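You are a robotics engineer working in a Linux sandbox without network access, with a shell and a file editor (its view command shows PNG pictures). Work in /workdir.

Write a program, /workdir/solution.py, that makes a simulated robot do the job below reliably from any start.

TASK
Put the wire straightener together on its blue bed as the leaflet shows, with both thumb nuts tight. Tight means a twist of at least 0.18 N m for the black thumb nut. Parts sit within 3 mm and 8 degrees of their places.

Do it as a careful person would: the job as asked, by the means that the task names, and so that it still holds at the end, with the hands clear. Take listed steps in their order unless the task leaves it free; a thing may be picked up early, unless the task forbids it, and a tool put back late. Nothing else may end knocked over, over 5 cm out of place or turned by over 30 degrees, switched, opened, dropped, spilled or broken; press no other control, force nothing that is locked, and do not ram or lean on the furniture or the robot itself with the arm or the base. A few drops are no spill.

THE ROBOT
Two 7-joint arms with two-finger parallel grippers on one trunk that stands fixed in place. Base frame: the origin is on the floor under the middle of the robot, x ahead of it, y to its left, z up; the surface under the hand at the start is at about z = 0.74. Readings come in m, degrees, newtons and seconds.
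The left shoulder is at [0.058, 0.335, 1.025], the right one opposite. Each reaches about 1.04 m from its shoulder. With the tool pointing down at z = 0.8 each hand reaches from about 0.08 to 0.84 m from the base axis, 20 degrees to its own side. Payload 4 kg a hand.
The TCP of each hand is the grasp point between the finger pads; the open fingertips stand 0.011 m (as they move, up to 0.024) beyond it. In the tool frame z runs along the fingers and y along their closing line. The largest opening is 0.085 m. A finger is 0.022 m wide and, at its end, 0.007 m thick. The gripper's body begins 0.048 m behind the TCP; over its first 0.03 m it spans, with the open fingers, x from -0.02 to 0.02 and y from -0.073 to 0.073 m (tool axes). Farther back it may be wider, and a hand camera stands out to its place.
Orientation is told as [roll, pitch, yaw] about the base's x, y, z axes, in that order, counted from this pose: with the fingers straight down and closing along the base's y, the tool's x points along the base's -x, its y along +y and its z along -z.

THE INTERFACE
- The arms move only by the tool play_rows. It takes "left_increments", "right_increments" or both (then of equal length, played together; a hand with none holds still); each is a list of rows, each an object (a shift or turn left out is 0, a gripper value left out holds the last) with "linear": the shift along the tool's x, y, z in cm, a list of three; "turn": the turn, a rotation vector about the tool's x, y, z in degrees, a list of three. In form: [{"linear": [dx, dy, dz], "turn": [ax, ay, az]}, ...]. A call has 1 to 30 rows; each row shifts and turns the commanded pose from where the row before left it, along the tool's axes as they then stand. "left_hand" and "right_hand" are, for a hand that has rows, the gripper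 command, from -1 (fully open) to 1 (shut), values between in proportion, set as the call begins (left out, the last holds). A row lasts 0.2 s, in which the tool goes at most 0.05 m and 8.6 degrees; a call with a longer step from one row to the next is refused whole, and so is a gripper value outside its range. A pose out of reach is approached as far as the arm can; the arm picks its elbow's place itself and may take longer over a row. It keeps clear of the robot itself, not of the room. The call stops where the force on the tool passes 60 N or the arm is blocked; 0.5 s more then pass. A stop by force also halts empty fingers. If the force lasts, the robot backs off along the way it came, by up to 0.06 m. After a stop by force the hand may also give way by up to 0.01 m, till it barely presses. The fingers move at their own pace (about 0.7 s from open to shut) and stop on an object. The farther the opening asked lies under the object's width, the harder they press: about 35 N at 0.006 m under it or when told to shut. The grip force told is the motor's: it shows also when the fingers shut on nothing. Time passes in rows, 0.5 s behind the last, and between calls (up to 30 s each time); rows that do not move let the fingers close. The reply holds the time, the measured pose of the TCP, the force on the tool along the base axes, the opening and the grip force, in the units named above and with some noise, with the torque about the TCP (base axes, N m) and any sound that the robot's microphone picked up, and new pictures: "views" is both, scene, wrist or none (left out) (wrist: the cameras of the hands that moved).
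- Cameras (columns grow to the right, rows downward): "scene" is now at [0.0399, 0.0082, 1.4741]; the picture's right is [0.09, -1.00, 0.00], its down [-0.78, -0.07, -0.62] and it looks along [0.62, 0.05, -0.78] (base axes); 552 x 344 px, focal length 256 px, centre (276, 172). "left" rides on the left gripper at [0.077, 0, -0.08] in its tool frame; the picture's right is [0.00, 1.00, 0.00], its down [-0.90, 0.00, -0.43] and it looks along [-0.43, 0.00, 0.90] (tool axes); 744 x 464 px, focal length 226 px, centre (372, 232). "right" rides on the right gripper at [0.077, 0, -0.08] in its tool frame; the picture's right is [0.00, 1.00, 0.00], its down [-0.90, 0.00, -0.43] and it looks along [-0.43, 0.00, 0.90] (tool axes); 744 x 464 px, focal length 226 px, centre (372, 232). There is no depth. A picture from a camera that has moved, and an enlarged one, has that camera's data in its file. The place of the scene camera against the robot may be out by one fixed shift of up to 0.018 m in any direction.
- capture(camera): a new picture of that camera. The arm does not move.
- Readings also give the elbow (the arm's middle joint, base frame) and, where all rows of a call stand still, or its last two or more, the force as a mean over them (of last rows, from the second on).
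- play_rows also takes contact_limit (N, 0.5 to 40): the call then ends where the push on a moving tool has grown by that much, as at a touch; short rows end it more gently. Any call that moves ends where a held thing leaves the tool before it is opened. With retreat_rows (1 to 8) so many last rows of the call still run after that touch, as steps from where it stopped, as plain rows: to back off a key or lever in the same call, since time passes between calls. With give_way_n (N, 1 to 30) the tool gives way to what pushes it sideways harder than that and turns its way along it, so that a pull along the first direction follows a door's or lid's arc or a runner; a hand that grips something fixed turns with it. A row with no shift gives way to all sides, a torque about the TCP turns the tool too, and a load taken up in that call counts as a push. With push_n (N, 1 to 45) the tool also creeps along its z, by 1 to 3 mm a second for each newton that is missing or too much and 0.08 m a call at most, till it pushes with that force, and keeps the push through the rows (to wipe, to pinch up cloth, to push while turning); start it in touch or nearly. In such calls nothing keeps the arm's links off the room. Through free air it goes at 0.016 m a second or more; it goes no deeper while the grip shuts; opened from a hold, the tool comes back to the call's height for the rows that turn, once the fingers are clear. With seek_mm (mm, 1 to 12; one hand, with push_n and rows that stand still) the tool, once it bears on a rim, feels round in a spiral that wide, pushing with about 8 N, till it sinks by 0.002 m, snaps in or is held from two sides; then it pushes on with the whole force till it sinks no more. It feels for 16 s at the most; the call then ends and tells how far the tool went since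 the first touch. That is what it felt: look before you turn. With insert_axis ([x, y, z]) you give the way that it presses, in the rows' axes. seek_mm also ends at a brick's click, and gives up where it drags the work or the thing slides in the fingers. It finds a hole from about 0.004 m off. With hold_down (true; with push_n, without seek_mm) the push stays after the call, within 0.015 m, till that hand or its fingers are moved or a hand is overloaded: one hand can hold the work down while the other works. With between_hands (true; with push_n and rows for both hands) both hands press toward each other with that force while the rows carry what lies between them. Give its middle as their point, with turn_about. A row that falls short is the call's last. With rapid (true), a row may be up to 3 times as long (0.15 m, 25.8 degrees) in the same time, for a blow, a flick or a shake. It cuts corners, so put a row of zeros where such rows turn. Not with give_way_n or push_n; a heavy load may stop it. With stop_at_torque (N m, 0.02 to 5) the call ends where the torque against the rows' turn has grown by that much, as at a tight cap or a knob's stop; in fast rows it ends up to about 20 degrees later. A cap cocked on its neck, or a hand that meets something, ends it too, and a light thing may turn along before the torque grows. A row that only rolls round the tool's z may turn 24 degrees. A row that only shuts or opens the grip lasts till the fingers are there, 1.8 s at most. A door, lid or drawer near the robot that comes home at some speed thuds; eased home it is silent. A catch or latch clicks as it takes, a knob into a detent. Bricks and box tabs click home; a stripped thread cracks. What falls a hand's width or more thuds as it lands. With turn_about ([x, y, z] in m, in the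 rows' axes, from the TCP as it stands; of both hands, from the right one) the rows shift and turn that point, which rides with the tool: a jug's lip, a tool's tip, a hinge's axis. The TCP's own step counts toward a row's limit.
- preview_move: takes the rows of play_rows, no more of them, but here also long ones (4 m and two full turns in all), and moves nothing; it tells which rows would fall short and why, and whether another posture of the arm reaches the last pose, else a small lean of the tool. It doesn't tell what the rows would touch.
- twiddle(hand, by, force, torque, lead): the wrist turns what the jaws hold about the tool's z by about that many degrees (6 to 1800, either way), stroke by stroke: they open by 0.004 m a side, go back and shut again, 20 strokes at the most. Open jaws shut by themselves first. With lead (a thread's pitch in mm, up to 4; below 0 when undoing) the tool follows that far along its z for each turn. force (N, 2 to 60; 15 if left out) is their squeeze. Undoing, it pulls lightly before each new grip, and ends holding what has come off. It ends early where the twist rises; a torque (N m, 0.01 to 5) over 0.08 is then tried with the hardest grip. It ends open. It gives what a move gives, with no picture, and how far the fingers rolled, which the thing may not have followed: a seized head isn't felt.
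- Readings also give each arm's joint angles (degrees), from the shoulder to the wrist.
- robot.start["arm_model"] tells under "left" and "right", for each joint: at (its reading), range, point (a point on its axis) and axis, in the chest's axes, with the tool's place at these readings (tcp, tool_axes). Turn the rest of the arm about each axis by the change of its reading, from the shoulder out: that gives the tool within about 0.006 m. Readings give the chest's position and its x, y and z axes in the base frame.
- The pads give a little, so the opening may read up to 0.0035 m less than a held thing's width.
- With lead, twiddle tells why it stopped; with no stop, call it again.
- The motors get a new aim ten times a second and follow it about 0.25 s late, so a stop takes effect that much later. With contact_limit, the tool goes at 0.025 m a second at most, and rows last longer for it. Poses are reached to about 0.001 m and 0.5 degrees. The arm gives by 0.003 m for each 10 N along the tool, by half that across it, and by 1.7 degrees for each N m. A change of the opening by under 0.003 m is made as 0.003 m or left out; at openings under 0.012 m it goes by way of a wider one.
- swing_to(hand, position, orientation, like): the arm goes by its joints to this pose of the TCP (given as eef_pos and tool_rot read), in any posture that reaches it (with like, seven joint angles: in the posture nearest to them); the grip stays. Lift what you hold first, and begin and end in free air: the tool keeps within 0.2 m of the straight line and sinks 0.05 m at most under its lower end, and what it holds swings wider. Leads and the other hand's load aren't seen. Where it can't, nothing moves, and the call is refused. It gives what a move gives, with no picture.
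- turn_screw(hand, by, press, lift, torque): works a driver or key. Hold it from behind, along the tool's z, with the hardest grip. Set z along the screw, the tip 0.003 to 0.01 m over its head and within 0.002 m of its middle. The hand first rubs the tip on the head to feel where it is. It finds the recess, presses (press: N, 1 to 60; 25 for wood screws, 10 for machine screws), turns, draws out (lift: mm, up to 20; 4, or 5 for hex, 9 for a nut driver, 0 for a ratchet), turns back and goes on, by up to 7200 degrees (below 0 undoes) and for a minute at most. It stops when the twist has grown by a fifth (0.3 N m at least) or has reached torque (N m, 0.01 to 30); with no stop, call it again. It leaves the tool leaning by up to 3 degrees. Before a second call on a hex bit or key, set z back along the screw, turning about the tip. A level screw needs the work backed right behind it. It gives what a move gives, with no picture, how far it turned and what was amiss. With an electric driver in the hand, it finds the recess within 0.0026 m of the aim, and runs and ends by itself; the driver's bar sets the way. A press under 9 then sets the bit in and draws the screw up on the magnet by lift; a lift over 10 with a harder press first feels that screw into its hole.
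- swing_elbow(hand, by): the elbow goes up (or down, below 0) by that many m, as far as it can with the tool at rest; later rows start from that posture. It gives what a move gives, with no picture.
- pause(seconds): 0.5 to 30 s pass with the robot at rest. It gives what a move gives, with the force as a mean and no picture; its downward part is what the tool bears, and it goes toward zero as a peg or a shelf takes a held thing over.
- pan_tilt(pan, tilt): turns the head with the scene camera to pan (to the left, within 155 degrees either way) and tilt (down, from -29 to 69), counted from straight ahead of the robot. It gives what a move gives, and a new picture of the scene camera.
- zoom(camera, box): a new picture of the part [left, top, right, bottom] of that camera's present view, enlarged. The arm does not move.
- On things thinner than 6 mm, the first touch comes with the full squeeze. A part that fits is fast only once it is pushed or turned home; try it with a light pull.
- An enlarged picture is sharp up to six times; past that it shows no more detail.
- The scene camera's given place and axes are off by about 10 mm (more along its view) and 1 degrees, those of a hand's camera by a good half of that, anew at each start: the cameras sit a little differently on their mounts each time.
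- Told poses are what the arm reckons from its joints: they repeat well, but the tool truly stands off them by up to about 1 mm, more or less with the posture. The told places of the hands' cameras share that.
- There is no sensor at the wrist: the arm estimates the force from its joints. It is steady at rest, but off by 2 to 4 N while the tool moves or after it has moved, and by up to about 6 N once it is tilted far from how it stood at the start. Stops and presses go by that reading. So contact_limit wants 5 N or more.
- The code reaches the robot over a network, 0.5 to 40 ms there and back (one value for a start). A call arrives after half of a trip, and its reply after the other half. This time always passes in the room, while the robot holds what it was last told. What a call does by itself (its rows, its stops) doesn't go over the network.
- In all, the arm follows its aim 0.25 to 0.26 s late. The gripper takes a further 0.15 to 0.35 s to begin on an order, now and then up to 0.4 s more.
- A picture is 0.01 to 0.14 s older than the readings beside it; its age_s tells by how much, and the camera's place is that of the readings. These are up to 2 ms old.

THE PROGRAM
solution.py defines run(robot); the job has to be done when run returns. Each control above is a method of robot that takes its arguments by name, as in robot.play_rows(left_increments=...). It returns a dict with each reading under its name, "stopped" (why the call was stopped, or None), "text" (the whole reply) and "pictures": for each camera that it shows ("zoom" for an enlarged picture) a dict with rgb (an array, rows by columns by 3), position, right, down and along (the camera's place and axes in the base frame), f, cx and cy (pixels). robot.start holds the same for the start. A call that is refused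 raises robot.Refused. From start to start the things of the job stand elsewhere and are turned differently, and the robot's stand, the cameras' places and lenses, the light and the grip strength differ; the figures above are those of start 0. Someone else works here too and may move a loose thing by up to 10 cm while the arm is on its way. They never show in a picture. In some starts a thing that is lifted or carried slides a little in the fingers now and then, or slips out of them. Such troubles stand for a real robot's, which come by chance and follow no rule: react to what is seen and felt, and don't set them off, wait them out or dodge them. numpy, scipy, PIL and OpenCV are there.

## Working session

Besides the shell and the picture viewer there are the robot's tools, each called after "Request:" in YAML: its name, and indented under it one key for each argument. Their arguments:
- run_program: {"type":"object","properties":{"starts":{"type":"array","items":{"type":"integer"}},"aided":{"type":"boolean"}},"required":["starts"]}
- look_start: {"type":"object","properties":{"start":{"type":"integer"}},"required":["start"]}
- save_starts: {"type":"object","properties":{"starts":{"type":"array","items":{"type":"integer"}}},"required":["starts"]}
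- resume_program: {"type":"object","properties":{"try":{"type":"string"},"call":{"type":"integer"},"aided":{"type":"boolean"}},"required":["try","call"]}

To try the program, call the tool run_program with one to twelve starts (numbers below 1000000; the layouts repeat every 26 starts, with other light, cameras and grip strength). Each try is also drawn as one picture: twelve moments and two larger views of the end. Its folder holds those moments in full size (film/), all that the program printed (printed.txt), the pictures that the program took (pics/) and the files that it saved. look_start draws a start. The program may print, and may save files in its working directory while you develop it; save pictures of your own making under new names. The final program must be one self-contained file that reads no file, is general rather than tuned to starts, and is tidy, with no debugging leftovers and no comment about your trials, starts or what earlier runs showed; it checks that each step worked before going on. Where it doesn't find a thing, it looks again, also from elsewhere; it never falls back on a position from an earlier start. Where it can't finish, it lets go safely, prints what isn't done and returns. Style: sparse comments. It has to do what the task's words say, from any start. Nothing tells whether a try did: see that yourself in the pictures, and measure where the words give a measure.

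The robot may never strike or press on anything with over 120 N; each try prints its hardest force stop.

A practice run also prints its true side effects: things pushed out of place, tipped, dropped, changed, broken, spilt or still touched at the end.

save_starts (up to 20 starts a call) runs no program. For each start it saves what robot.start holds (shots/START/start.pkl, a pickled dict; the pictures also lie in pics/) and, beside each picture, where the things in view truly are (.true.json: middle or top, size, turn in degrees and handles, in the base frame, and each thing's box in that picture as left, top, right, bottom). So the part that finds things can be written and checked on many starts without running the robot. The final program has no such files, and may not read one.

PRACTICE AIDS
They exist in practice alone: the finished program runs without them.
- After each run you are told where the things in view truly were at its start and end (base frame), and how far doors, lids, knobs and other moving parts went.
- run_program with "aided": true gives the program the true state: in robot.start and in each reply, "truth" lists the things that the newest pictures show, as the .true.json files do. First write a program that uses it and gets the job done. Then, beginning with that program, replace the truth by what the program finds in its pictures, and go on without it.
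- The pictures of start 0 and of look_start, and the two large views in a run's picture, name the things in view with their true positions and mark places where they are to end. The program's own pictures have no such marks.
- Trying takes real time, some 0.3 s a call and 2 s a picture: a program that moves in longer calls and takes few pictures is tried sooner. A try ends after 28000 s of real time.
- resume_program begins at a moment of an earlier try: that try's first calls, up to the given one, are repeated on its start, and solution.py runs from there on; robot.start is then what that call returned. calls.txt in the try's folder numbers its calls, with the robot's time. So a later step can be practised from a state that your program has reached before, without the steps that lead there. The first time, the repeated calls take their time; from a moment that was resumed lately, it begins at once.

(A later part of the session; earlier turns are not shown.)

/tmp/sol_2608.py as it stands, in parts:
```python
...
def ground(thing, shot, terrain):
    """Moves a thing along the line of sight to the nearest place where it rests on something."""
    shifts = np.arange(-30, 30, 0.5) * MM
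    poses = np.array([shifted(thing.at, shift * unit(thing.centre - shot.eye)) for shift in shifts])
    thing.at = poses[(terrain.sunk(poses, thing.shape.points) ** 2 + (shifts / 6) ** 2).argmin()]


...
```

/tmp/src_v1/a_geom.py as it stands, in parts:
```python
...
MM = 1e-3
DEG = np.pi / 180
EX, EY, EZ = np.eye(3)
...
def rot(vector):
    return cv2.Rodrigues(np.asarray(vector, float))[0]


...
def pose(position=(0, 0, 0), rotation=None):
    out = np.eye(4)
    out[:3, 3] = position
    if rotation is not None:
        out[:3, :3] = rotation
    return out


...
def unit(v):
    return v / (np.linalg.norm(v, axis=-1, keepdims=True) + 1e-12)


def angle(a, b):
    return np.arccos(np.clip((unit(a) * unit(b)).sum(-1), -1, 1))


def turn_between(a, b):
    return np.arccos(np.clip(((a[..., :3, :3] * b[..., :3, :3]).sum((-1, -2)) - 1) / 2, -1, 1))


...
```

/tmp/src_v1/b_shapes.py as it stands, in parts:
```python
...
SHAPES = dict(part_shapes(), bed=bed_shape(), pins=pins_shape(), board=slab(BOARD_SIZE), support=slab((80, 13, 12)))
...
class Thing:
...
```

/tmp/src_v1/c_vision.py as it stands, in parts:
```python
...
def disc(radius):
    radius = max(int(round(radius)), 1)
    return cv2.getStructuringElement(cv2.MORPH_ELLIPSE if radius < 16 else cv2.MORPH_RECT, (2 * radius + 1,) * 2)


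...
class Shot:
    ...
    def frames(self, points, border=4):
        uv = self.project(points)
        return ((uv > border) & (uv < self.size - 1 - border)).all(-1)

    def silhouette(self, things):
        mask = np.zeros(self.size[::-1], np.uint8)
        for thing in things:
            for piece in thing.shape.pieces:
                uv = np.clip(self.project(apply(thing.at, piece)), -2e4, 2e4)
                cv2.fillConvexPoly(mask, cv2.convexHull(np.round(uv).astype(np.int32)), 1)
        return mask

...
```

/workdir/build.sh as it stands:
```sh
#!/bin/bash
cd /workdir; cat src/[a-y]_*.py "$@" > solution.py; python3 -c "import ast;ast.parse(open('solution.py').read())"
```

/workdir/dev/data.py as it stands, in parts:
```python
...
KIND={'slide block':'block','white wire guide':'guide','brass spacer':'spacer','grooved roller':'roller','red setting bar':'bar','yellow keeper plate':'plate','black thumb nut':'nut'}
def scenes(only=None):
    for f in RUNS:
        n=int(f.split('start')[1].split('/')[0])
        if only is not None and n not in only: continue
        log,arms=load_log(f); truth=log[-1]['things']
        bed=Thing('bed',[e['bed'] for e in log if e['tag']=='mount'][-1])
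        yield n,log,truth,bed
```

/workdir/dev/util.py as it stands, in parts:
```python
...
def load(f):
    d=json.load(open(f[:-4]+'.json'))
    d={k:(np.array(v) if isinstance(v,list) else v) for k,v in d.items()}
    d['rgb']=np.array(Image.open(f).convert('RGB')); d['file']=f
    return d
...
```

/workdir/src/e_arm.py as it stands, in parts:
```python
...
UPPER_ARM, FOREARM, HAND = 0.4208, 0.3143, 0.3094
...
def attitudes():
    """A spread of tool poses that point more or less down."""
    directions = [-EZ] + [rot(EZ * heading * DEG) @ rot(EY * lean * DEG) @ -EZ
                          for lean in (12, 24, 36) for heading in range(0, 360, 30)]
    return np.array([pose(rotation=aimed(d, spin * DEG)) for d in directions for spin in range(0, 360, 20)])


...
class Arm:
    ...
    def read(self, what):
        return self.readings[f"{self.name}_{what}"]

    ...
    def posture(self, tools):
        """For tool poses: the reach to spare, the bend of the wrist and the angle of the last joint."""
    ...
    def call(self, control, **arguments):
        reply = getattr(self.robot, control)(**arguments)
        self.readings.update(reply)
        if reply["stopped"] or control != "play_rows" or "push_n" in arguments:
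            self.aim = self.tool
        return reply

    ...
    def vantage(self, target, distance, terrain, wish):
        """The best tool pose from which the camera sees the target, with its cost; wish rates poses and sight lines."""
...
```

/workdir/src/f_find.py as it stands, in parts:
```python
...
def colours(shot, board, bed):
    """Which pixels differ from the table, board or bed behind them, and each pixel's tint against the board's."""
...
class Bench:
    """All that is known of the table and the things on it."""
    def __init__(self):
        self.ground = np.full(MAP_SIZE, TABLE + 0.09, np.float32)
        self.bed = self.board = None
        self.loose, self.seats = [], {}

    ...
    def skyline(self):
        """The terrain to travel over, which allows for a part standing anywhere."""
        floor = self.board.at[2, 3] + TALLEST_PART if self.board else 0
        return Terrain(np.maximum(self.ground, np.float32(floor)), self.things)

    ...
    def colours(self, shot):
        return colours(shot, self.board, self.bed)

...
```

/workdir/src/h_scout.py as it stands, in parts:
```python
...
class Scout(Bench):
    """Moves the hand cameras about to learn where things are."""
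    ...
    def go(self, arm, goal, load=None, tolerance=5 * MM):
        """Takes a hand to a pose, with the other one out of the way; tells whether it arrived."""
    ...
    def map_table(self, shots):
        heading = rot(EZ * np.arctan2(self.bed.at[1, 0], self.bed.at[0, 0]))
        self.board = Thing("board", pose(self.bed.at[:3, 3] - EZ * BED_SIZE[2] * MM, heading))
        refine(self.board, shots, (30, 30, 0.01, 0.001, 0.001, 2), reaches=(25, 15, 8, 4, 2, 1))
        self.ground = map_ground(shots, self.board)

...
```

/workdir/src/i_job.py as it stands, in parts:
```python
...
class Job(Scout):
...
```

```bash
cd /workdir && cut -c1-200 runs/017_start1/log.txt | head -120; cat dev/off.py dev/data.py
```

```text
cal right 6 [705.96, 60.42, 775.22]
cal left 6 [704.61, 59.84, 775.06]
  GO left None [0.29, -0.65, -11.81] 14.98 [40.6, 63.5, 100.1, 50.6, -87.7, 114.4, -175.2]
  GO left None [0.39, 1.75, 1.69] 0.16 [28.7, 46.9, 40.8, 43.6, -40.7, 96.0, 157.0]
  spot [557.0, -110.0, 765.0] guide 0.65 0.37
  spot [609.0, 93.0, 765.0] block 0.75 0.67
  spot [703.0, -137.0, 765.0] bar 0.88 1.0
  spot [628.0, 325.0, 765.0] block 0.72 0.65
  spot [679.0, 232.0, 765.0] roller 0.65 1.0
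  spot [855.0, -20.0, 765.0] spacer 0.71 1.0
  spot [714.0, 312.0, 765.0] roller 0.66 1.0
  spot [800.0, 223.0, 765.0] roller 0.67 1.0
  spot [740.0, 381.0, 765.0] roller 0.65 1.0
  GO left None [-1.21, 0.21, -1.85] 0.38 [2.7, 47.7, 44.7, 43.5, -42.9, 102.7, 164.4]
  spot [660.0, 466.0, 765.0] roller 0.64 1.0
  spot [731.0, 451.0, 765.0] spacer 0.64 1.0
  spot [771.0, 452.0, 765.0] spacer 0.67 1.0
  spot [649.0, 679.0, 747.0] block 0.09 0.07
  spot [631.0, -289.0, 765.0] guide 0.75 0.22
  spot [804.0, -228.0, 765.0] plate 0.9 1.0
  spot [673.0, -274.0, 765.0] nut 0.75 0.54
  spot [738.0, -232.0, 765.0] nut 0.77 0.58
  spot [661.0, -450.0, 747.0] block 0.19 0.12
survey 195.6 {}
block (-22.6, -25, 0) t 195.6 at [610.0, 93.0, 770.0] left cost 0.81 True lean 0.0 0.0
refit block 0.84 1.35
  shift [-0.42, -0.02, -0.03] 0.26 gap 6.0
  shut [0.14, 0.22, -0.16] 20.1 20 [0.3, 1.1, 1.4] 43.6
  in hand 0.85 [0.68, -0.53, -0.39] [-0.09, 0.97, 1.02]
  bed 0.89 [-0.15, -0.34, 0.26] [-0.06, -0.07, 0.03]
  short [0.17, 0.55, -0.3] [-0.1, 1.0, 0.2] gap 6.0 stopped in row 4 (left hand): 
  bed 0.91 [0.01, 0.1, -0.09] [-0.05, -0.02, 0.02]
  seated 0.82 0.54 [0.35, -0.31, 0.23] [-0.21, -0.88, 0.4]
block (-22.6, 25, 0) t 256.2 at [628.0, 324.0, 770.0] left cost 0.82 True lean 0.0 0.0
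  GO left None [-1.07, -1.72, 0.78] 0.62 [32.2, 63.0, 71.5, 77.5, -58.9, 80.2, 37.1]
refit block 0.79 1.22
  shift [0.26, -0.06, -0.02] 0.07 gap 6.0
  shut [0.23, 1.09, -0.1] 20.1 20 [0.8, 1.2, 0.1] 44.0
  GO left None [1.38, -1.63, 8.78] 0.76 [41.7, 70.8, 68.5, 49.2, -62.0, 86.5, 3.4]
  GO left stopped in row 1 (left hand): the held thing left the tool; the commanded pose is now the measured one [1.68, -1.43, 9.18] 0.85 [41.7, 70.7, 68.3, 49.2, -61.7, 86.4, 3.3]
  LOST [681.9, 83.2, 827.7]
  spot [677.0, 87.0, 783.0] block 0.65 -0.0
block (-22.6, 25, 0) t 282.0 at [674.0, 87.0, 788.0] right cost 17.5 False lean 50.0 39.0
refit block 0.68 -0.0
  shift [29.42, 1.81, -0.01] 179.92 gap 0.0
block (-22.6, 25, 0) t 323.8 at [678.0, 89.0, 788.0] left cost 17.43 False lean 50.0 39.0
refit block 0.23 0.17
  GO left None [-0.26, -2.42, -14.35] 32.74 [42.2, 63.1, 97.9, 53.8, -84.2, 110.4, -175.5]
  spot [677.0, 87.0, 783.0] block 0.58 -0.0
block (-22.6, 25, 0) t 380.6 at [674.0, 88.0, 788.0] left cost 17.68 False lean 51.0 39.0
refit block 0.3 0.2
  GO left None [0.32, 0.17, -3.21] 7.1 [42.7, 64.0, 103.8, 58.8, -85.9, 117.4, -175.7]
  spot [677.0, 87.0, 783.0] block 0.55 -0.0
block (-22.6, 25, 0) t 440.8 at [672.0, 87.0, 787.0] right cost 18.18 False lean 50.0 39.0
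refit block 0.66 -0.0
  shift [40.5, 2.13, 0.01] 179.62 gap 0.0
block (-22.6, 25, 0) t 481.1 at [678.0, 89.0, 787.0] left cost 19.12 False lean 59.0 30.0
refit block 0.13 0.01
  GO left None [-0.79, -0.26, -2.91] 7.47 [42.9, 64.1, 104.2, 59.2, -86.2, 117.2, -175.2]
  spot [677.0, 87.0, 783.0] block 0.55 -0.0
block (-22.6, 25, 0) t 548.3 at [672.0, 87.0, 787.0] left cost 19.67 False lean 38.0 51.0
refit block 0.28 0.14
  GO left None [-1.43, 0.68, -8.43] 18.58 [36.3, 62.5, 94.1, 43.0, -83.7, 117.4, -175.2]
  spot [677.0, 87.0, 783.0] block 0.6 -0.0
block (-22.6, 25, 0) t 606.3 at [674.0, 86.0, 788.0] right cost 20.12 False lean 59.0 30.0
refit block 0.64 -0.0
  shift [47.56, 2.35, -0.05] 178.73 gap 0.0
block (-22.6, 25, 0) t 646.4 at [676.0, 89.0, 787.0] right cost 19.9 False lean 50.0 39.0
refit block 0.77 -0.0
  shift [36.02, -2.9, 0.03] 178.99 gap 0.0
block (-22.6, 25, 0) t 678.0 at [678.0, 87.0, 788.0] right cost 19.82 False lean 50.0 39.0
refit block 0.74 -0.0
  shift [25.43, 2.19, -0.03] 179.18 gap 0.0
block (-22.6, 25, 0) t 709.6 at [678.0, 89.0, 787.0] right cost 18.75 False lean 59.0 30.0
refit block 0.15 0.02
  GO left None [1.7, 0.99, -0.85] 0.44 [24.7, 48.9, 35.1, 39.3, -37.9, 96.2, 135.1]
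  spot [677.0, 87.0, 783.0] block 0.55 -0.0
block (-22.6, 25, 0) t 756.6 at [675.0, 88.0, 788.0] left cost 20.39 False lean 50.0 39.0
refit block 0.28 0.13
  GO left None [-0.11, 0.23, -4.01] 7.36 [42.8, 64.2, 104.1, 58.9, -86.2, 117.4, -175.5]
  spot [677.0, 87.0, 783.0] block 0.54 -0.0
block (-22.6, 25, 0) t 816.5 at [672.0, 87.0, 787.0] left cost 21.39 False lean 50.0 39.0
refit block 0.7 -0.0
  shift [29.18, 1.1, -0.01] 179.44 gap 0.0
block (-22.6, 25, 0) t 854.6 at [675.0, 89.0, 787.0] left cost 20.6 False lean 50.0 39.0
refit block 0.28 -0.01
  spot [677.0, 87.0, 783.0] block 0.55 -0.0
block (-22.6, 25, 0) t 895.4 at [672.0, 87.0, 788.0] left cost 22.24 False lean 38.0 51.0
refit block 0.65 -0.0
  shift [29.8, 1.28, -0.0] 179.79 gap 3.5
block (-22.6, 25, 0) t 933.5 at [673.0, 88.0, 788.0] right cost 25.59 False lean 59.0 30.0
  GO right None [2.0, -1.98, 0.47] 0.4 [78.2, 64.2, 48.2, 89.5, 68.8, 10.7, 48.5]
refit block 0.15 0.02
  GO left None [-0.43, -0.94, -2.05] 0.47 [-3.1, 57.3, -70.2, 40.9, -135.5, -96.0, -77.3]
  spot [677.0, 87.0, 783.0] block 0.58 -0.0
END 999.4
"""offline access to the program's code and to logged shots"""
import pickle,glob,sys,os,types,numpy as np
src=''.join(open(f).read() for f in sorted(glob.glob('/workdir/src/[a-y]_*.py')))
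open('/tmp/sol_%d.py'%os.getpid(),'w').write(src)
exec(compile(src,'/tmp/sol_%d.py'%os.getpid(),'exec'))
def fake_arm(m):
    return types.SimpleNamespace(name=m['hand'],mount=m['mount'],bracket=m['bracket'],opening=85)
def shot_of(e,arm):
    arm.opening=e['opening']; T=e['told']
    return Shot(dict(rgb=e['rgb'],right=T[:3,0],down=T[:3,1],along=T[:3,2],position=T[:3,3],f=e['f'],cx=e['principal'][0]+.5,cy=e['principal'][1]+.5),arm)
def load_log(f,arms=None):
    log=pickle.load(open(f,'rb'))
    arms=arms or {e['hand']:fake_arm(e) for e in log if e['tag']=='mount'}
    for e in log:
        if 'rgb' in e: e['shot']=shot_of(e,arms[e['hand']])
    return log,arms
def draw(shot,things,others=(),color=(0,255,0),img=None):
    img=shot.rgb.copy() if img is None else img
    for t in things:
        for u,v in shot.outline(t,others)[1]: cv2.circle(img,(int(round(u*4)),int(round(v*4))),4,color,-1,cv2.LINE_AA,2)
    return img
def sheet(ims,out='/tmp/m.png',cols=4,size=(372,232)):
    W=np.zeros((size[1]*((len(ims)+cols-1)//cols),size[0]*cols,3),np.uint8)
    for k,im in enumerate(ims):
        lab=None
        if isinstance(im,tuple): im,lab=im
        im=cv2.resize(im,size,interpolation=cv2.INTER_AREA)
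        if im.ndim==2: im=np.dstack([im]*3)
        if lab: cv2.putText(im,lab,(3,12),0,0.42,(255,255,0),1,cv2.LINE_AA)
        W[k//cols*size[1]:][:size[1],k%cols*size[0]:][:,:size[0]]=im
    cv2.imwrite(out,W[...,::-1])
from off import *
RUNS=sorted(glob.glob('/workdir/runs/01[123]_start*/log.pk'))
KIND={'slide block':'block','white wire guide':'guide','brass spacer':'spacer','grooved roller':'roller','red setting bar':'bar','yellow keeper plate':'plate','black thumb nut':'nut'}
def scenes(only=None):
    for f in RUNS:
        n=int(f.split('start')[1].split('/')[0])
        if only is not None and n not in only: continue
        log,arms=load_log(f); truth=log[-1]['things']
        bed=Thing('bed',[e['bed'] for e in log if e['tag']=='mount'][-1])
        yield n,log,truth,bed
```

```bash
cd /workdir && for f in runs/017*/log.txt; do echo == $f; grep -n "GO .* None" $f | cut -c1-150 | head -24; done; python3 - <<'EOF'
import pickle,glob
f=sorted(glob.glob('/workdir/shots/*/start.pkl'))[0]
s=pickle.load(open(f,'rb'))
for k,v in s['arm_model']['left'].items(): print(k,v)
print(list(s))
import json
t=json.load(open(sorted(glob.glob('/workdir/shots/*/pics/*scene.true.json'))[0]))
print(json.dumps(t)[:2500])
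EOF
```

```text
== runs/017_start0/log.txt
45:  GO right None [-1.31, 1.39, 1.18] 0.17 [23.0, 69.0, -30.2, 30.9, 31.5, 74.5, -19.9]
64:  GO right None [2.57, -1.13, -1.06] 0.47 [3.1, 56.8, -69.5, 37.0, 42.2, 103.4, 118.0]
189:  GO left None [3.0, -0.85, 0.14] 0.65 [28.8, 53.2, -23.7, 64.7, 20.6, 66.4, -16.4]
== runs/017_start1/log.txt
3:  GO left None [0.29, -0.65, -11.81] 14.98 [40.6, 63.5, 100.1, 50.6, -87.7, 114.4, -175.2]
4:  GO left None [0.39, 1.75, 1.69] 0.16 [28.7, 46.9, 40.8, 43.6, -40.7, 96.0, 157.0]
14:  GO left None [-1.21, 0.21, -1.85] 0.38 [2.7, 47.7, 44.7, 43.5, -42.9, 102.7, 164.4]
35:  GO left None [-1.07, -1.72, 0.78] 0.62 [32.2, 63.0, 71.5, 77.5, -58.9, 80.2, 37.1]
39:  GO left None [1.38, -1.63, 8.78] 0.76 [41.7, 70.8, 68.5, 49.2, -62.0, 86.5, 3.4]
48:  GO left None [-0.26, -2.42, -14.35] 32.74 [42.2, 63.1, 97.9, 53.8, -84.2, 110.4, -175.5]
52:  GO left None [0.32, 0.17, -3.21] 7.1 [42.7, 64.0, 103.8, 58.8, -85.9, 117.4, -175.7]
59:  GO left None [-0.79, -0.26, -2.91] 7.47 [42.9, 64.1, 104.2, 59.2, -86.2, 117.2, -175.2]
63:  GO left None [-1.43, 0.68, -8.43] 18.58 [36.3, 62.5, 94.1, 43.0, -83.7, 117.4, -175.2]
76:  GO left None [1.7, 0.99, -0.85] 0.44 [24.7, 48.9, 35.1, 39.3, -37.9, 96.2, 135.1]
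80:  GO left None [-0.11, 0.23, -4.01] 7.36 [42.8, 64.2, 104.1, 58.9, -86.2, 117.4, -175.5]
92:  GO right None [2.0, -1.98, 0.47] 0.4 [78.2, 64.2, 48.2, 89.5, 68.8, 10.7, 48.5]
94:  GO left None [-0.43, -0.94, -2.05] 0.47 [-3.1, 57.3, -70.2, 40.9, -135.5, -96.0, -77.3]
== runs/017_start12/log.txt
170:  GO left None [3.71, 0.05, -0.8] 0.75 [18.1, 53.4, -42.1, 74.5, 35.9, 66.0, 55.7]
183:  GO right None [0.73, -1.91, 1.02] 0.28 [4.8, 64.5, 3.4, 35.1, -3.1, 80.1, 87.1]
228:  GO left None [0.42, -0.58, -1.94] 0.14 [17.1, 58.0, -12.1, 47.4, 10.7, 75.4, 13.9]
== runs/017_start5/log.txt
197:  GO left None [-0.63, -0.59, -2.4] 0.28 [9.7, 58.6, -49.4, 63.0, 42.4, 75.2, -4.2]
at [-20.54, 28.89, -51.61, 88.36, 23.21, 74.04, 145.92]
range [[-175.0, 175.0], [-126.0, 126.0], [-175.0, 175.0], [2.0, 145.0], [-175.0, 175.0], [-117.0, 117.0], [-175.0, 175.0]]
point [[0.06, 0.33, -0.1284], [0.0581, 0.335, 0.0], [0.1511, 0.3767, 0.1842], [0.2435, 0.4071, 0.3708], [0.4069, 0.2897, 0.316], [0.4912, 0.2326, 0.2869], [0.4912, 0.2324, 0.1194]]
axis [[0.0, 0.0, -1.0], [-0.3509, 0.9364, 0.0], [0.4524, 0.1695, 0.8756], [0.4247, 0.8223, -0.3787], [0.7968, -0.5381, -0.2748], [0.5597, 0.8287, 0.0003], [0.0004, 0.0001, -1.0]]
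slides [False, False, False, False, False, False, False]
tcp [0.4912, 0.2324, -0.0226]
tool_axes [[-1.0, -0.0008, -0.0004], [-0.0008, 1.0, 0.0001], [0.0004, 0.0001, -1.0]]
['stopped', 'text', 'time', 'left_eef_pos', 'left_tool_rot', 'left_contact_force', 'left_wrist_torque', 'left_gripper_width', 'left_grasp_force', 'left_joint angles', 'left_elbow', 'right_eef_pos', 'right_tool_rot', 'right_contact_force', 'right_wrist_torque', 'right_gripper_width', 'right_grasp_force', 'right_joint angles', 'right_elbow', 'chest position', 'chest axes', 'head pan, tilt', 'pictures', 'arm_model']
{"time_s": 0.0, "things": [{"name": "slide block", "centre": [0.488, -0.133, 0.771], "size": [0.02, 0.036, 0.026], "yaw": 35.0, "tilt": 0, "foot_top_z": [0.758, 0.784], "box": [324, 195, 337, 206]}, {"name": "white wire guide", "centre": [0.533, -0.154, 0.773], "size": [0.012, 0.02, 0.03], "yaw": 31.0, "tilt": 0, "foot_top_z": [0.758, 0.788], "box": [333, 182, 341, 192]}, {"name": "slide block", "centre": [0.539, 0.257, 0.771], "size": [0.02, 0.036, 0.026], "yaw": -144.0, "tilt": 0, "foot_top_z": [0.758, 0.784], "box": [207, 177, 219, 187]}, {"name": "white wire guide", "centre": [0.524, -0.058, 0.773], "size": [0.012, 0.02, 0.03], "yaw": -36.0, "tilt": 0, "foot_top_z": [0.758, 0.788], "box": [303, 183, 311, 193]}, {"name": "brass spacer", "centre": [0.683, 0.225, 0.763], "size": [0.016, 0.016, 0.01], "yaw": 75.0, "tilt": 0, "foot_top_z": [0.758, 0.768]}, {"name": "brass spacer", "centre": [0.565, 0.43, 0.763], "size": [0.016, 0.016, 0.01], "yaw": -16.0, "tilt": 0, "foot_top_z": [0.758, 0.768]}, {"name": "brass spacer", "centre": [0.57, 0.383, 0.763], "size": [0.016, 0.016, 0.01], "yaw": 136.0, "tilt": 0, "foot_top_z": [0.758, 0.768]}, {"name": "grooved roller", "centre": [0.706, 0.129, 0.765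], "size": [0.032, 0.032, 0.014], "yaw": -104.0, "tilt": 0, "foot_top_z": [0.758, 0.772], "box": [252, 143, 261, 152]}, {"name": "grooved roller", "centre": [0.576, 0.335, 0.765], "size": [0.032, 0.032, 0.014], "yaw": 3.0, "tilt": 0, "foot_top_z": [0.758, 0.772], "box": [188, 168, 198, 177]}, {"name": "grooved roller", "centre": [0.66, 0.433, 0.765], "size": [0.032, 0.032, 0.014], "yaw": 92.0, "tilt": 0, "foot_top_z": [0.758, 0.772], "box": [168, 149, 178, 158]}, {"name": "grooved roller", "centre": [0.696, 0.331, 0.765], "size": [0.032, 0.032, 0.014], "yaw": 156.0, "tilt": 0, "foot_top_z": [0.758, 0.772], "box": [198, 143, 207, 152]}, {"name": "grooved roller", "centre": [0.724, 0.384, 0.765], "size": [0.032, 0.032, 0.014], "yaw": -15.0, "tilt": 0, "foot_top_z": [0.758, 0.772], "box": [186, 138, 195, 146]}, {"name": "red setting bar", "centre": [0.721, 0.033, 0.771], "size": [0.08, 0.007, 0.026], "yaw": -161.0, "tilt": 0, "foot_top_z": [0.758, 0.784], "box": [278, 135, 286, 155]}, {"name": "yellow keeper plate", "centre": [0.7, -0.28, 0.773], "size": [0.188, 0.056, 0.006], "yaw": -90.0, "tilt": 0, "foot_top_z": [0.77, 0.776], "box": [341, 145, 396, 159]}, {"name": "black thumb nut", "centre": [0.809, -0.334, 0.748], "size": [0.026, 0.026, 0.016], "yaw": 75.0, "tilt": 
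```

```bash
cd /workdir && cat > dev/t_elbow.py <<'EOF'


def swivel(arm):
    t = arm.tool
    line = unit(t[:3, 3] - HAND * t[:3, 2] - arm.shoulder)
    out = unit(np.cross(EZ, line)); up = np.cross(line, out)
    e = np.array(arm.read("elbow")) - arm.shoulder
    return np.arctan2(arm.side * e @ out, e @ up) / DEG


def run(robot):
    job = Job(robot)
    job.ground[:] = 0.80
    rng = np.random.default_rng(3)
    def rep(arm, tag, goal=None):
        pr = arm.posture(arm.tool[None])
        print(arm.name, tag, "sw", round(swivel(arm)), "roll", round(arm.roll / DEG), "pred", round(pr[2][0] / DEG), "spare", round(pr[0][0], 3), np.round(arm.tool[:3, 3], 2), "lean", round(angle(arm.tool[:3, 2], -EZ) / DEG), "miss", None if goal is None else (round(np.linalg.norm((arm.tool - goal)[:3, 3]) / MM), round(turn_between(arm.tool, goal) / DEG)), arm.read("joint angles"), arm.readings["time"])
    for arm in job.arms:
        like = arm.read("joint angles")
        rep(arm, "start")
        for k in range(40):
            target = np.array([rng.uniform(0.45, 0.8), arm.side * rng.uniform(-0.1, 0.45), 0.79])
            noise = rng.random(len(attitudes())) * 6
            cost, tool = arm.vantage(target, rng.uniform(0.18, 0.3), job.skyline(), lambda tools, rays: noise)
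            job.go(arm, tool)
            rep(arm, k, tool)
            if not -10 < swivel(arm) < 80:
                if rng.random() < 0.5:
                    r = arm.call("swing_elbow", hand=arm.name, by=0.3); rep(arm, "  up " + str(r["stopped"]), tool)
                else:
                    try:
                        r = arm.call("swing_to", hand=arm.name, position=arm.read("eef_pos"), orientation=arm.read("tool_rot"), like=[*like[:6], arm.read("joint angles")[6] * 0.7]); rep(arm, "  swing " + str(r["stopped"]), tool)
                    except robot.Refused as e:
                        print("refused", e)
EOF
./build.sh dev/t_elbow.py
```

```text
(no output)
```

Request:
run_program:
  starts: [1]
  aided: true

```text
start 1: the program ran to its end; ended at 237 s after 87 calls; force stops 0; side effects: none; picture: runs/022_start1/film.png
truly, at the start (base frame, m): slide block middle [0.611, 0.094, 0.771], turned -63.0 degrees; white wire guide middle [0.558, -0.101, 0.773], turned -145.0 degrees; slide block middle [0.629, 0.325, 0.771], turned -90.0 degrees; white wire guide middle [0.63, -0.286, 0.773], turned 39.0 degrees; brass spacer middle [0.858, -0.019, 0.763], turned 91.0 degrees; brass spacer middle [0.732, 0.452, 0.763], turned 44.0 degrees; brass spacer middle [0.772, 0.453, 0.763], turned 9.0 degrees; grooved roller middle [0.799, 0.223, 0.765], turned -9.0 degrees; grooved roller middle [0.679, 0.232, 0.765], turned 15.0 degrees; grooved roller middle [0.714, 0.311, 0.765], turned -72.0 degrees; grooved roller middle [0.741, 0.38, 0.765], turned 122.0 degrees; grooved roller middle [0.66, 0.465, 0.765], turned 175.0 degrees; red setting bar middle [0.7, -0.13, 0.771], turned -90.0 degrees; yellow keeper plate middle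 [0.8, -0.23, 0.773], turned -90.0 degrees; black thumb nut middle [0.735, -0.232, 0.766], turned -65.0 degrees; black thumb nut middle [0.672, -0.273, 0.766], turned 129.0 degrees
truly, at the end (base frame, m): slide block middle [0.611, 0.094, 0.771], turned -63.0 degrees; white wire guide middle [0.558, -0.101, 0.773], turned -145.0 degrees; slide block middle [0.629, 0.325, 0.771], turned -90.0 degrees; white wire guide middle [0.63, -0.286, 0.773], turned 39.0 degrees; brass spacer middle [0.858, -0.019, 0.763], turned 91.0 degrees; grooved roller middle [0.799, 0.223, 0.765], turned -9.0 degrees; grooved roller middle [0.679, 0.232, 0.765], turned 15.0 degrees; grooved roller middle [0.714, 0.311, 0.765], turned -72.0 degrees; grooved roller middle [0.741, 0.38, 0.765], turned 122.0 degrees; grooved roller middle [0.66, 0.465, 0.765], turned 175.0 degrees; red setting bar middle [0.7, -0.13, 0.771], turned -90.0 degrees; yellow keeper plate middle [0.8, -0.23, 0.773], turned -90.0 degrees; black thumb nut middle [0.735, -0.232, 0.766], turned -65.0 degrees; black thumb nut middle [0.672, -0.273, 0.766], turned 129.0 degrees; blue straightener bed middle [0.705, 0.06, 0.788], turned -90.0 degrees; roller work board middle [0.705, 0.06, 0.755], turned -90.0 degrees
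24 miss (2, 0) [58.7, 27.9, 3.0, 110.2, 35.4, 33.1, -24.9] 191.3
right 25 sw 28 roll 78 pred 74 spare 0.06 [ 0.74 -0.35  0.88] lean 12 miss (2, 0) [-16.6, 59.4, -29.6, 46.5, 15.5, 72.1, 77.7] 195.7
right 26 sw 32 roll 60 pred 57 spare 0.097 [ 0.74 -0.01  0.95] lean 36 miss (1, 0) [0.0, 54.0, -36.5, 59.2, 6.7, 44.9, 60.1] 199.1
right 27 sw 32 roll 92 pred 92 spare 0.038 [ 0.73 -0.06  0.9 ] lean 12 miss (1, 0) [9.7, 62.8, -32.6, 36.5, 22.2, 75.4, 92.5] 202.7
right 28 sw 29 roll 113 pred 111 spare 0.083 [ 0.72 -0.21  0.96] lean 12 miss (1, 0) [-2.1, 49.3, -34.8, 54.5, 31.3, 71.8, 113.3] 204.8
right 29 sw 8 roll 3 pred -13 spare 0.144 [0.6  0.04 0.96] lean 24 miss (1, 0) [36.7, 38.2, -9.4, 73.7, 28.0, 53.4, 2.8] 208.3
right 30 sw 6 roll 23 pred -4 spare 0.324 [ 0.45 -0.27  0.88] lean 12 miss (0, 0) [10.5, 23.9, -10.1, 113.3, 23.5, 43.3, 23.3] 211.0
right 31 sw 2 roll 9 pred -28 spare 0.347 [ 0.48 -0.23  0.98] lean 24 miss (0, 0) [10.1, 6.8, -9.2, 118.0, 15.9, 33.5, 9.3] 213.3
right 32 sw 10 roll 30 pred -20 spare 0.321 [ 0.55 -0.21  0.89] lean 24 miss (1, 0) [-6.3, 26.6, -19.1, 112.8, 0.7, 19.2, 29.9] 215.0
right 33 sw -9 roll -14 pred -33 spare 0.089 [ 0.66 -0.11  0.89] lean 24 miss (0, 0) [37.3, 52.6, 13.4, 58.1, 14.3, 70.3, -13.8] 217.3
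right 34 sw -8 roll -72 pred -106 spare 0.288 [ 0.44 -0.12  0.98] lean 24 miss (1, 0) [65.8, 16.7, 26.8, 107.2, 19.6, 51.1, -72.1] 219.9
right 35 sw -10 roll -14 pred -45 spare 0.133 [ 0.69 -0.37  0.9 ] lean 12 miss (1, 0) [7.6, 43.4, 15.5, 71.0, -6.0, 55.9, -14.1] 223.7
right 36 sw -11 roll -45 pred -77 spare 0.164 [ 0.56 -0.13  0.93] lean 12 miss (1, 0) [39.8, 36.6, 19.2, 79.6, 0.8, 64.0, -44.7] 226.7
right   up None sw -11 roll -45 pred -76 spare 0.164 [ 0.56 -0.13  0.93] lean 12 miss (1, 0) [39.8, 36.5, 19.2, 79.6, 0.8, 64.0, -44.7] 227.5
right 37 sw -10 roll -70 pred -112 spare 0.257 [ 0.48 -0.01  0.94] lean 24 miss (2, 0) [64.1, 25.7, 23.9, 100.8, 9.4, 38.3, -70.3] 230.2
right   up None sw -10 roll -70 pred -112 spare 0.256 [ 0.48 -0.01  0.94] lean 24 miss (1, 0) [64.1, 25.8, 23.9, 100.8, 9.4, 38.2, -70.3] 231.0
right 38 sw 3 roll -48 pred -116 spare 0.308 [0.43 0.05 0.88] lean 24 miss (1, 1) [39.1, 28.2, -3.6, 110.5, -15.8, 18.8, -48.1] 232.8
right 39 sw -29 roll -78 pred -104 spare 0.069 [ 0.73 -0.01  0.9 ] lean 36 miss (2, 0) [51.6, 60.5, 35.3, 51.5, 2.8, 57.4, -77.9] 235.8
right   up None sw -12 roll -87 pred -103 spare 0.068 [ 0.73 -0.01  0.9 ] lean 36 miss (1, 0) [45.2, 58.6, 16.8, 50.7, 22.1, 59.4, -87.2] 237.3
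```

```bash
cd /workdir && cut -c1-170 runs/022_start1/printed.txt | head -75
```

```text
left start sw 5 roll 158 pred 136 spare 0.198 [0.41 0.21 1.11] lean 0 miss None [1.4, 8.4, -20.2, 86.7, 2.8, 85.5, 158.3] 0.0
left 0 sw 9 roll 84 pred 68 spare 0.178 [0.48 0.02 0.88] lean 12 miss (1, 0) [36.0, 39.9, -11.7, 82.1, 21.1, 63.8, 84.5] 6.3
left 1 sw 17 roll 107 pred 101 spare 0.029 [0.74 0.17 0.97] lean 12 miss (1, 0) [5.6, 56.5, -15.2, 32.2, 3.9, 84.0, 106.8] 8.7
left 2 sw 15 roll 116 pred 99 spare 0.187 [0.57 0.13 0.95] lean 12 miss (1, 0) [2.5, 33.2, -23.0, 83.9, 6.0, 55.4, 116.1] 10.6
left 3 sw 4 roll 101 pred 87 spare 0.077 [0.66 0.43 0.9 ] lean 12 miss (1, 0) [-4.9, 51.6, -2.3, 53.4, 12.5, 80.7, 100.7] 13.5
left 4 sw 2 roll 89 pred 61 spare 0.263 [0.47 0.36 0.89] lean 12 miss (1, 0) [1.0, 28.5, -2.3, 101.4, 13.1, 57.3, 89.1] 15.8
left 5 sw 3 roll 51 pred 37 spare 0.065 [0.58 0.09 0.94] lean 12 miss (1, 0) [28.0, 50.2, -1.0, 49.0, 7.1, 91.5, 50.9] 18.3
left 6 sw 11 roll 109 pred 97 spare 0.082 [0.68 0.4  0.98] lean 12 miss (1, 0) [-17.1, 44.1, -12.3, 54.9, -2.6, 77.2, 109.2] 21.0
left 7 sw 4 roll 70 pred 8 spare 0.32 [0.54 0.16 0.89] lean 24 miss (0, 0) [11.8, 25.2, -6.4, 112.8, -7.6, 18.8, 69.5] 23.9
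left 8 sw 15 roll 93 pred 79 spare 0.115 [0.7  0.16 0.96] lean 24 miss (1, 0) [-2.6, 43.2, -18.8, 65.2, -6.4, 57.9, 93.2] 26.1
left 9 sw 13 roll 111 pred 92 spare 0.192 [0.54 0.22 0.97] lean 12 miss (0, 0) [-8.6, 29.5, -21.3, 85.2, -1.6, 64.5, 110.8] 28.3
left 10 sw 7 roll 126 pred 90 spare 0.326 [0.46 0.33 0.94] lean 12 miss (0, 0) [-23.9, 14.3, -21.2, 113.7, -2.4, 42.8, 125.5] 30.4
left 11 sw 3 roll 90 pred 50 spare 0.235 [0.66 0.3  0.88] lean 24 miss (1, 0) [1.5, 34.9, -3.4, 95.4, 7.7, 26.4, 89.8] 32.6
left 12 sw 6 roll 84 pred 71 spare 0.073 [0.58 0.05 0.96] lean 12 miss (1, 0) [31.8, 47.3, -4.5, 51.9, 13.6, 87.9, 83.5] 35.1
left 13 sw 3 roll 60 pred 49 spare 0.042 [ 0.56 -0.03  0.95] lean 12 miss (1, 0) [39.7, 54.2, -0.8, 39.4, 9.8, 94.6, 59.9] 36.6
left 14 sw 6 roll 82 pred 72 spare 0.038 [0.76 0.14 0.94] lean 12 miss (1, 1) [15.5, 56.4, -3.0, 37.3, 5.7, 75.3, 82.0] 39.1
left 15 sw 19 roll 116 pred 103 spare 0.12 [0.68 0.01 0.89] lean 24 miss (1, 0) [9.6, 50.6, -22.7, 66.4, 3.9, 46.2, 116.3] 41.7
left 16 sw 19 roll 113 pred 106 spare 0.057 [0.73 0.41 0.98] lean 24 miss (1, 0) [-23.7, 52.0, -19.7, 45.2, -7.6, 76.7, 113.4] 45.8
left 17 sw -12 roll 19 pred -6 spare 0.085 [ 0.67 -0.09  0.87] lean 24 miss (2, 0) [47.3, 54.9, 16.3, 56.8, 2.4, 50.8, 18.9] 49.7
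left   swing None sw -2 roll 12 pred -6 spare 0.084 [ 0.67 -0.08  0.87] lean 24 miss (1, 0) [42.8, 54.6, 5.3, 56.3, 14.2, 51.8, 12.5] 51.8
left 18 sw -3 roll -9 pred -43 spare 0.342 [0.41 0.07 0.93] lean 24 miss (2, 0) [60.2, 16.0, 13.2, 117.7, 26.6, 33.0, -8.6] 54.5
left 19 sw -5 roll 23 pred -6 spare 0.217 [0.61 0.18 0.92] lean 24 miss (2, 0) [32.4, 32.3, 10.8, 91.9, 19.8, 43.4, 22.9] 57.5
left 20 sw 18 roll 81 pred 60 spare 0.219 [0.63 0.24 0.96] lean 36 miss (1, 0) [-26.7, 35.2, -28.5, 91.3, -24.5, 43.0, 81.2] 60.0
left 21 sw 2 roll 61 pred 39 spare 0.127 [0.69 0.04 0.9 ] lean 24 miss (1, 0) [29.6, 45.5, 0.0, 69.2, 16.4, 45.3, 60.7] 64.2
left 22 sw 21 roll 76 pred 69 spare 0.06 [ 0.61 -0.02  0.89] lean 24 miss (1, 0) [14.0, 58.9, -20.6, 46.6, -6.4, 78.3, 76.0] 66.4
left 23 sw 8 roll 62 pred 39 spare 0.164 [0.6  0.1  0.91] lean 12 miss (1, 0) [12.8, 39.0, -9.3, 78.7, -2.7, 53.6, 62.1] 68.7
left 24 sw 17 roll 74 pred 67 spare 0.052 [ 0.48 -0.07  0.98] lean 12 miss (0, 0) [33.6, 50.2, -17.6, 43.5, 4.8, 96.3, 74.3] 71.6
left 25 sw 2 roll 30 pred -20 spare 0.199 [ 0.67 -0.02  0.92] lean 36 miss (1, 0) [28.8, 38.4, -1.1, 87.3, 0.7, 18.2, 29.6] 75.5
left 26 sw -3 roll 16 pred -18 spare 0.268 [0.47 0.21 0.98] lean 12 miss (1, 0) [32.5, 14.7, 13.0, 103.0, 7.1, 54.8, 16.0] 78.0
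left 27 sw 10 roll 92 pred 74 spare 0.143 [0.6  0.49 0.97] lean 24 miss (0, 0) [-37.0, 37.4, -13.7, 73.3, -16.8, 69.4, 92.2] 80.6
left 28 sw -5 roll 0 pred -26 spare 0.111 [0.7  0.23 0.93] lean 12 miss (1, 0) [10.7, 43.7, 8.8, 64.7, -12.5, 61.7, -0.4] 83.8
left 29 sw -2 roll -17 pred -36 spare 0.065 [0.75 0.17 0.96] lean 24 miss (1, 0) [7.0, 49.8, 5.7, 49.3, -25.8, 69.1, -17.2] 85.8
left 30 sw -24 roll -39 pred -73 spare 0.138 [0.69 0.08 0.91] lean 36 miss (1, 0) [53.0, 49.8, 33.8, 73.2, 9.5, 45.0, -39.4] 88.8
left   swing None sw -4 roll -57 pred -73 spare 0.138 [0.69 0.08 0.91] lean 36 miss (1, 0) [39.8, 47.0, 7.2, 72.4, 36.7, 50.5, -56.9] 90.9
left 31 sw 17 roll 10 pred 3 spare 0.046 [0.66 0.45 0.92] lean 12 miss (1, 0) [-20.5, 56.8, -16.5, 40.8, 4.4, 91.4, 10.3] 93.9
left 32 sw -9 roll -91 pred -113 spare 0.161 [0.66 0.1  0.95] lean 36 miss (0, 0) [44.6, 40.4, 15.6, 78.6, 29.2, 49.0, -90.8] 97.5
left 33 sw 11 roll -44 pred -65 spare 0.15 [0.7  0.24 0.97] lean 24 miss (1, 0) [-5.7, 36.5, -15.0, 75.0, -1.5, 47.8, -43.8] 99.6
left 34 sw 6 roll -64 pred -84 spare 0.141 [0.57 0.27 0.92] lean 12 miss (1, 0) [-0.6, 40.8, -6.5, 73.0, -2.6, 75.9, -63.9] 101.9
left 35 sw 8 roll -57 pred -73 spare 0.112 [0.62 0.19 0.95] lean 0 miss (1, 0) [9.5, 40.8, -8.3, 64.6, 5.5, 75.2, -57.3] 104.7
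left 36 sw 12 roll -47 pred -63 spare 0.218 [0.43 0.   0.91] lean 12 miss (1, 0) [36.1, 32.5, -19.7, 91.3, 26.0, 59.2, -46.8] 108.3
left 37 sw 16 roll -35 pred -44 spare 0.092 [ 0.52 -0.05  0.92] lean 12 miss (1, 0) [37.4, 49.0, -17.9, 58.3, 24.8, 79.9, -35.4] 109.8
left 38 sw 12 roll -24 pred -37 spare 0.215 [0.53 0.08 0.96] lean 24 miss (0, 0) [28.1, 29.8, -19.4, 90.7, 38.1, 59.8, -23.7] 111.7
left 39 sw 21 roll -1 pred -7 spare 0.089 [0.67 0.05 0.92] lean 12 miss (0, 0) [17.4, 50.5, -24.2, 56.7, 26.9, 67.2, -0.6] 113.8
right start sw 8 roll 121 pred 96 spare 0.272 [ 0.39 -0.5   0.99] lean 0 miss None [-47.8, 13.4, -25.0, 102.7, 6.2, 65.2, 120.6] 113.8
right 0 sw 9 roll 39 pred 17 spare 0.217 [ 0.64 -0.16  0.92] lean 24 miss (1, 0) [12.1, 34.0, -12.9, 91.1, 27.3, 36.1, 38.9] 120.6
right 1 sw 12 roll 36 pred 25 spare 0.092 [ 0.69 -0.16  0.99] lean 12 miss (1, 0) [10.4, 42.1, -14.3, 58.1, 14.5, 69.6, 36.4] 122.5
right 2 sw 16 roll -4 pred -13 spare 0.064 [0.59 0.   0.97] lean 24 miss (1, 0) [14.6, 50.6, -16.8, 48.4, -10.8, 84.2, -4.3] 125.3
right 3 sw 5 roll -24 pred -45 spare 0.167 [ 0.45 -0.04  0.88] lean 12 miss (1, 0) [35.6, 41.1, -5.5, 79.4, 8.2, 71.0, -23.8] 127.3
right 4 sw 13 roll 49 pred 41 spare 0.053 [ 0.74 -0.3   0.98] lean 12 miss (1, 0) [1.5, 49.8, -12.4, 43.9, 17.2, 77.9, 49.1] 130.9
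right 5 sw 6 roll 26 pred 4 spare 0.2 [ 0.6  -0.37  0.9 ] lean 12 miss (1, 0) [-2.7, 35.1, -7.5, 87.6, 18.8, 53.6, 26.2] 134.0
right 6 sw 13 roll 13 pred -1 spare 0.086 [ 0.75 -0.04  0.91] lean 24 miss (1, 0) [15.8, 51.9, -13.7, 56.3, 10.0, 49.2, 12.9] 137.7
right 7 sw 9 roll 39 pred 22 spare 0.176 [ 0.61 -0.31  0.93] lean 12 miss (2, 0) [1.4, 35.3, -12.1, 81.6, 20.7, 61.4, 39.2] 140.9
right 8 sw 33 roll 124 pred 121 spare 0.242 [ 0.46 -0.42  0.89] lean 36 miss (1, 0) [-61.4, 46.3, -45.3, 95.9, -2.5, 62.7, 123.6] 144.4
right 9 sw 15 roll 89 pred 65 spare 0.333 [ 0.44 -0.27  0.93] lean 12 miss (1, 0) [-32.2, 18.9, -42.2, 114.4, 4.3, 44.0, 89.4] 146.8
right 10 sw 28 roll 109 pred 105 spare 0.157 [ 0.52 -0.25  0.96] lean 12 miss (1, 0) [-10.0, 40.0, -40.8, 76.3, 25.4, 85.5, 108.6] 149.7
right 11 sw 24 roll 110 pred 103 spare 0.211 [ 0.59 -0.33  0.93] lean 12 miss (1, 0) [-20.0, 35.4, -38.9, 89.2, 35.3, 57.8, 110.3] 151.5
right 12 sw 23 roll 70 pred 58 spare 0.159 [ 0.69 -0.43  0.93] lean 24 miss (1, 0) [-34.2, 42.4, -31.3, 76.9, 6.0, 47.0, 69.8] 155.8
right 13 sw 6 roll 2 pred -10 spare 0.063 [ 0.72 -0.2   0.97] lean 12 miss (1, 0) [13.1, 48.6, -5.0, 47.9, 13.0, 75.5, 1.6] 159.0
right 14 sw 39 roll 91 pred 93 spare 0.077 [ 0.71 -0.11  0.89] lean 36 miss (1, 0) [-11.8, 63.1, -42.5, 52.5, 1.9, 65.9, 90.7] 164.1
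right 15 sw 18 roll 68 pred 45 spare 0.286 [ 0.48 -0.07  0.98] lean 24 miss (1, 0) [-10.1, 21.5, -43.7, 105.2, 4.1, 37.6, 68.5] 166.9
right 16 sw 17 roll 114 pred 97 spare 0.271 [ 0.51 -0.4   0.97] lean 12 miss (1, 0) [-41.6, 21.1, -41.6, 102.1, 16.6, 50.7, 114.1] 170.1
right 17 sw 26 roll 68 pred 62 spare 0.141 [ 0.49 -0.06  0.91] lean 12 miss (1, 0) [18.5, 46.1, -32.9, 72.1, 26.7, 80.7, 67.6] 172.9
right 18 sw 22 roll 86 pred 72 spare 0.272 [ 0.48 -0.16  0.94] lean 12 miss (1, 0) [-15.0, 27.2, -44.8, 102.2, 16.3, 48.7, 85.5] 174.8
right 19 sw 29 roll 88 pred 86 spare 0.081 [ 0.66 -0.13  0.89] lean 0 miss (1, 0) [5.5, 55.5, -32.5, 53.9, 26.8, 76.9, 88.2] 177.7
right 20 sw 18 roll 114 pred 99 spare 0.322 [ 0.47 -0.42  0.89] lean 12 miss (1, 0) [-33.4, 26.2, -37.6, 112.4, 37.1, 46.2, 113.7] 180.7
right 21 sw 18 roll 54 pred 44 spare 0.13 [ 0.56 -0.25  0.97] lean 12 miss (1, 0) [1.8, 38.7, -24.0, 69.3, 22.2, 85.1, 53.7] 183.6
right 22 sw 12 roll 21 pred 4 spare 0.184 [ 0.67 -0.15  0.94] lean 24 miss (2, 0) [9.7, 35.2, -16.9, 83.5, 27.2, 42.8, 21.3] 186.6
right 23 sw 19 roll 34 pred 29 spare 0.046 [0.62 0.04 0.96] lean 12 miss (1, 0) [32.7, 53.4, -19.7, 40.8, 27.2, 84.6, 33.6] 188.8
right 24 sw 0 roll -25 pred -52 spare 0.306 [0.41 0.01 0.88] lean 24 miss (2, 0) [58.7, 27.9, 3.0, 110.2, 35.4, 33.1, -24.9] 191.3
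right 25 sw 28 roll 78 pred 74 spare 0.06 [ 0.74 -0.35  0.88] lean 12 miss (2, 0) [-16.6, 59.4, -29.6, 46.5, 15.5, 72.1, 77.7] 195.7
right 26 sw 32 roll 60 pred 57 spare 0.097 [ 0.74 -0.01  0.95] lean 36 miss (1, 0) [0.0, 54.0, -36.5, 59.2, 6.7, 44.9, 60.1] 199.1
right 27 sw 32 roll 92 pred 92 spare 0.038 [ 0.73 -0.06  0.9 ] lean 12 miss (1, 0) [9.7, 62.8, -32.6, 36.5, 22.2, 75.4, 92.5] 202.7
right 28 sw 29 roll 113 pred 111 spare 0.083 [ 0.72 -0.21  0.96] lean 12 miss (1, 0) [-2.1, 49.3, -34.8, 54.5, 31.3, 71.8, 113.3] 204.8
right 29 sw 8 roll 3 pred -13 spare 0.144 [0.6  0.04 0.96] lean 24 miss (1, 0) [36.7, 38.2, -9.4, 73.7, 28.0, 53.4, 2.8] 208.3
right 30 sw 6 roll 23 pred -4 spare 0.324 [ 0.45 -0.27  0.88] lean 12 miss (0, 0) [10.5, 23.9, -10.1, 113.3, 23.5, 43.3, 23.3] 211.0
```

```bash
cd /workdir && cat dev/e9.py | head -60; cat dev/e7.py | head -50; ls runs/012_start3 runs/013_start7
```

```text
from data import *
for n,lg,truth,bed in scenes((0,)):
    J=Job(types.SimpleNamespace(start=pickle.load(open(f'/workdir/shots/{n}/start.pkl','rb'))))
    J.bed=bed; J.map_table([e['shot'] for e in lg if e['tag']=='wide'])
T=J.terrain(); k='spacer'
at=resting(k,rot(EZ*.3)@rot(EY*np.pi/2),np.array([.5,-.068,J.board.at[2,3]]))
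H=Holds(J.arms,k,at,T,62); tb=grips(k)[0]
pitch=np.round(np.arctan2(-tb[:,0,2],-tb[:,2,2])/DEG); loc=np.array([inv(t)[:3,3]+inv(t)[:3,:3]@[0,0,.005] for t in tb])/MM
ok=np.isfinite(H.costs).any(0)
print(sorted(set((int(p),round(l[0],1),round(finger_tip(16)-l[2])) for p,l in zip(pitch[ok],loc[ok]) if abs(p)<70)))
for d,u in stopovers(J.arms,k,J.free_spots(k)[0],T)[7:9]:
    ok=np.isfinite(d.costs).any(0); print(sorted(set((int(p),round(l[0],1),round(finger_tip(16)-l[2])) for p,l in zip(pitch[ok],loc[ok]) if abs(p)>=50)))
from off import *
import time
for k in COUNTS:
    t=time.time(); g=grips(k); print(k,len(g[0]),round(time.time()-t,1),np.percentile(g[2],[0,50,100]).round(2))
print([len(x) for x in gripper_skin(30)])
st=pickle.load(open('/workdir/shots/0/start.pkl','rb')); print(st['arm_model']['left'].keys(), st['arm_model']['left']['range'])
runs/012_start3:
calls.txt
film
film.png
log.pk
pics
printed.txt
solution.py

runs/013_start7:
calls.txt
film
film.png
log.txt
pics
printed.txt
solution.py
```

```bash
cd /workdir/dev && cat > e11.py <<'EOF'
from data import *
for n,lg,truth,bed in scenes():
    B=Scout.__new__(Scout); Bench.__init__(B); B.bed=bed
    wides=[e['shot'] for e in lg if e['tag']=='wide']
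    B.map_table(wides)
    out={}
    for s in wides:
        f,t=B.colours(s)
        for th in truth:
            k=KIND.get(th['name'])
            if k in('plate','spacer','roller','guide','block') and th.get('tilt',0)<3:
                yaw=th['yaw']+(90 if k=='plate' else 0)
                T=Thing(k,pose(np.array(th['centre'])-SHAPES[k].middle,rot(EZ*yaw*DEG)))
                if not s.frames(T.hull).all() or angle(T.centre-s.eye,-EZ)>40*DEG: continue
                m=cv2.erode(s.silhouette([T]),disc(1))>0
                m&=f
                if m.sum()>10: out.setdefault(k,[]).append(t[m])
    print(n,*[f"{k} {np.round(np.percentile(np.vstack(v),[10,50,90],axis=0).T,2).tolist()}" for k,v in out.items() if k in('plate','spacer')],sep='\n   ')
EOF
python3 e11.py
```

```text
11
   plate [[0.73, 0.91, 0.94], [0.38, 0.47, 0.49], [0.08, 0.18, 0.23]]
   spacer [[0.24, 0.38, 0.68], [0.1, 0.21, 0.33], [-0.42, -0.23, 0.03]]
8
0
   spacer [[0.25, 0.41, 0.7], [0.13, 0.22, 0.29], [-0.5, -0.12, 0.17]]
   plate [[0.67, 0.87, 0.91], [0.35, 0.45, 0.47], [-0.13, 0.12, 0.16]]
10
   spacer [[0.27, 0.4, 0.69], [0.13, 0.2, 0.27], [-0.57, -0.13, 0.2]]
   plate [[0.7, 0.88, 0.91], [0.36, 0.45, 0.47], [0.07, 0.14, 0.2]]
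2
   plate [[0.71, 0.82, 0.9], [0.38, 0.44, 0.47], [0.02, 0.1, 0.17]]
   spacer [[0.27, 0.46, 0.69], [0.14, 0.2, 0.24], [-0.71, -0.26, 0.04]]
3
   plate [[0.7, 0.87, 0.91], [0.37, 0.46, 0.48], [0.08, 0.14, 0.19]]
   spacer [[0.22, 0.36, 0.62], [0.11, 0.2, 0.31], [-0.42, -0.13, 0.05]]
4
   spacer [[0.14, 0.32, 0.55], [0.13, 0.18, 0.26], [-0.48, -0.13, 0.29]]
   plate [[0.66, 0.89, 0.94], [0.34, 0.46, 0.49], [-0.11, 0.06, 0.14]]
5
   spacer [[0.26, 0.49, 0.73], [0.15, 0.23, 0.3], [-0.59, -0.16, 0.05]]
   plate [[0.77, 0.9, 0.95], [0.39, 0.46, 0.48], [0.06, 0.12, 0.17]]
6
   plate [[0.71, 0.92, 0.98], [0.37, 0.47, 0.5], [-0.02, 0.13, 0.2]]
   spacer [[0.23, 0.34, 0.56], [0.11, 0.17, 0.28], [-0.25, 0.0, 0.12]]
```

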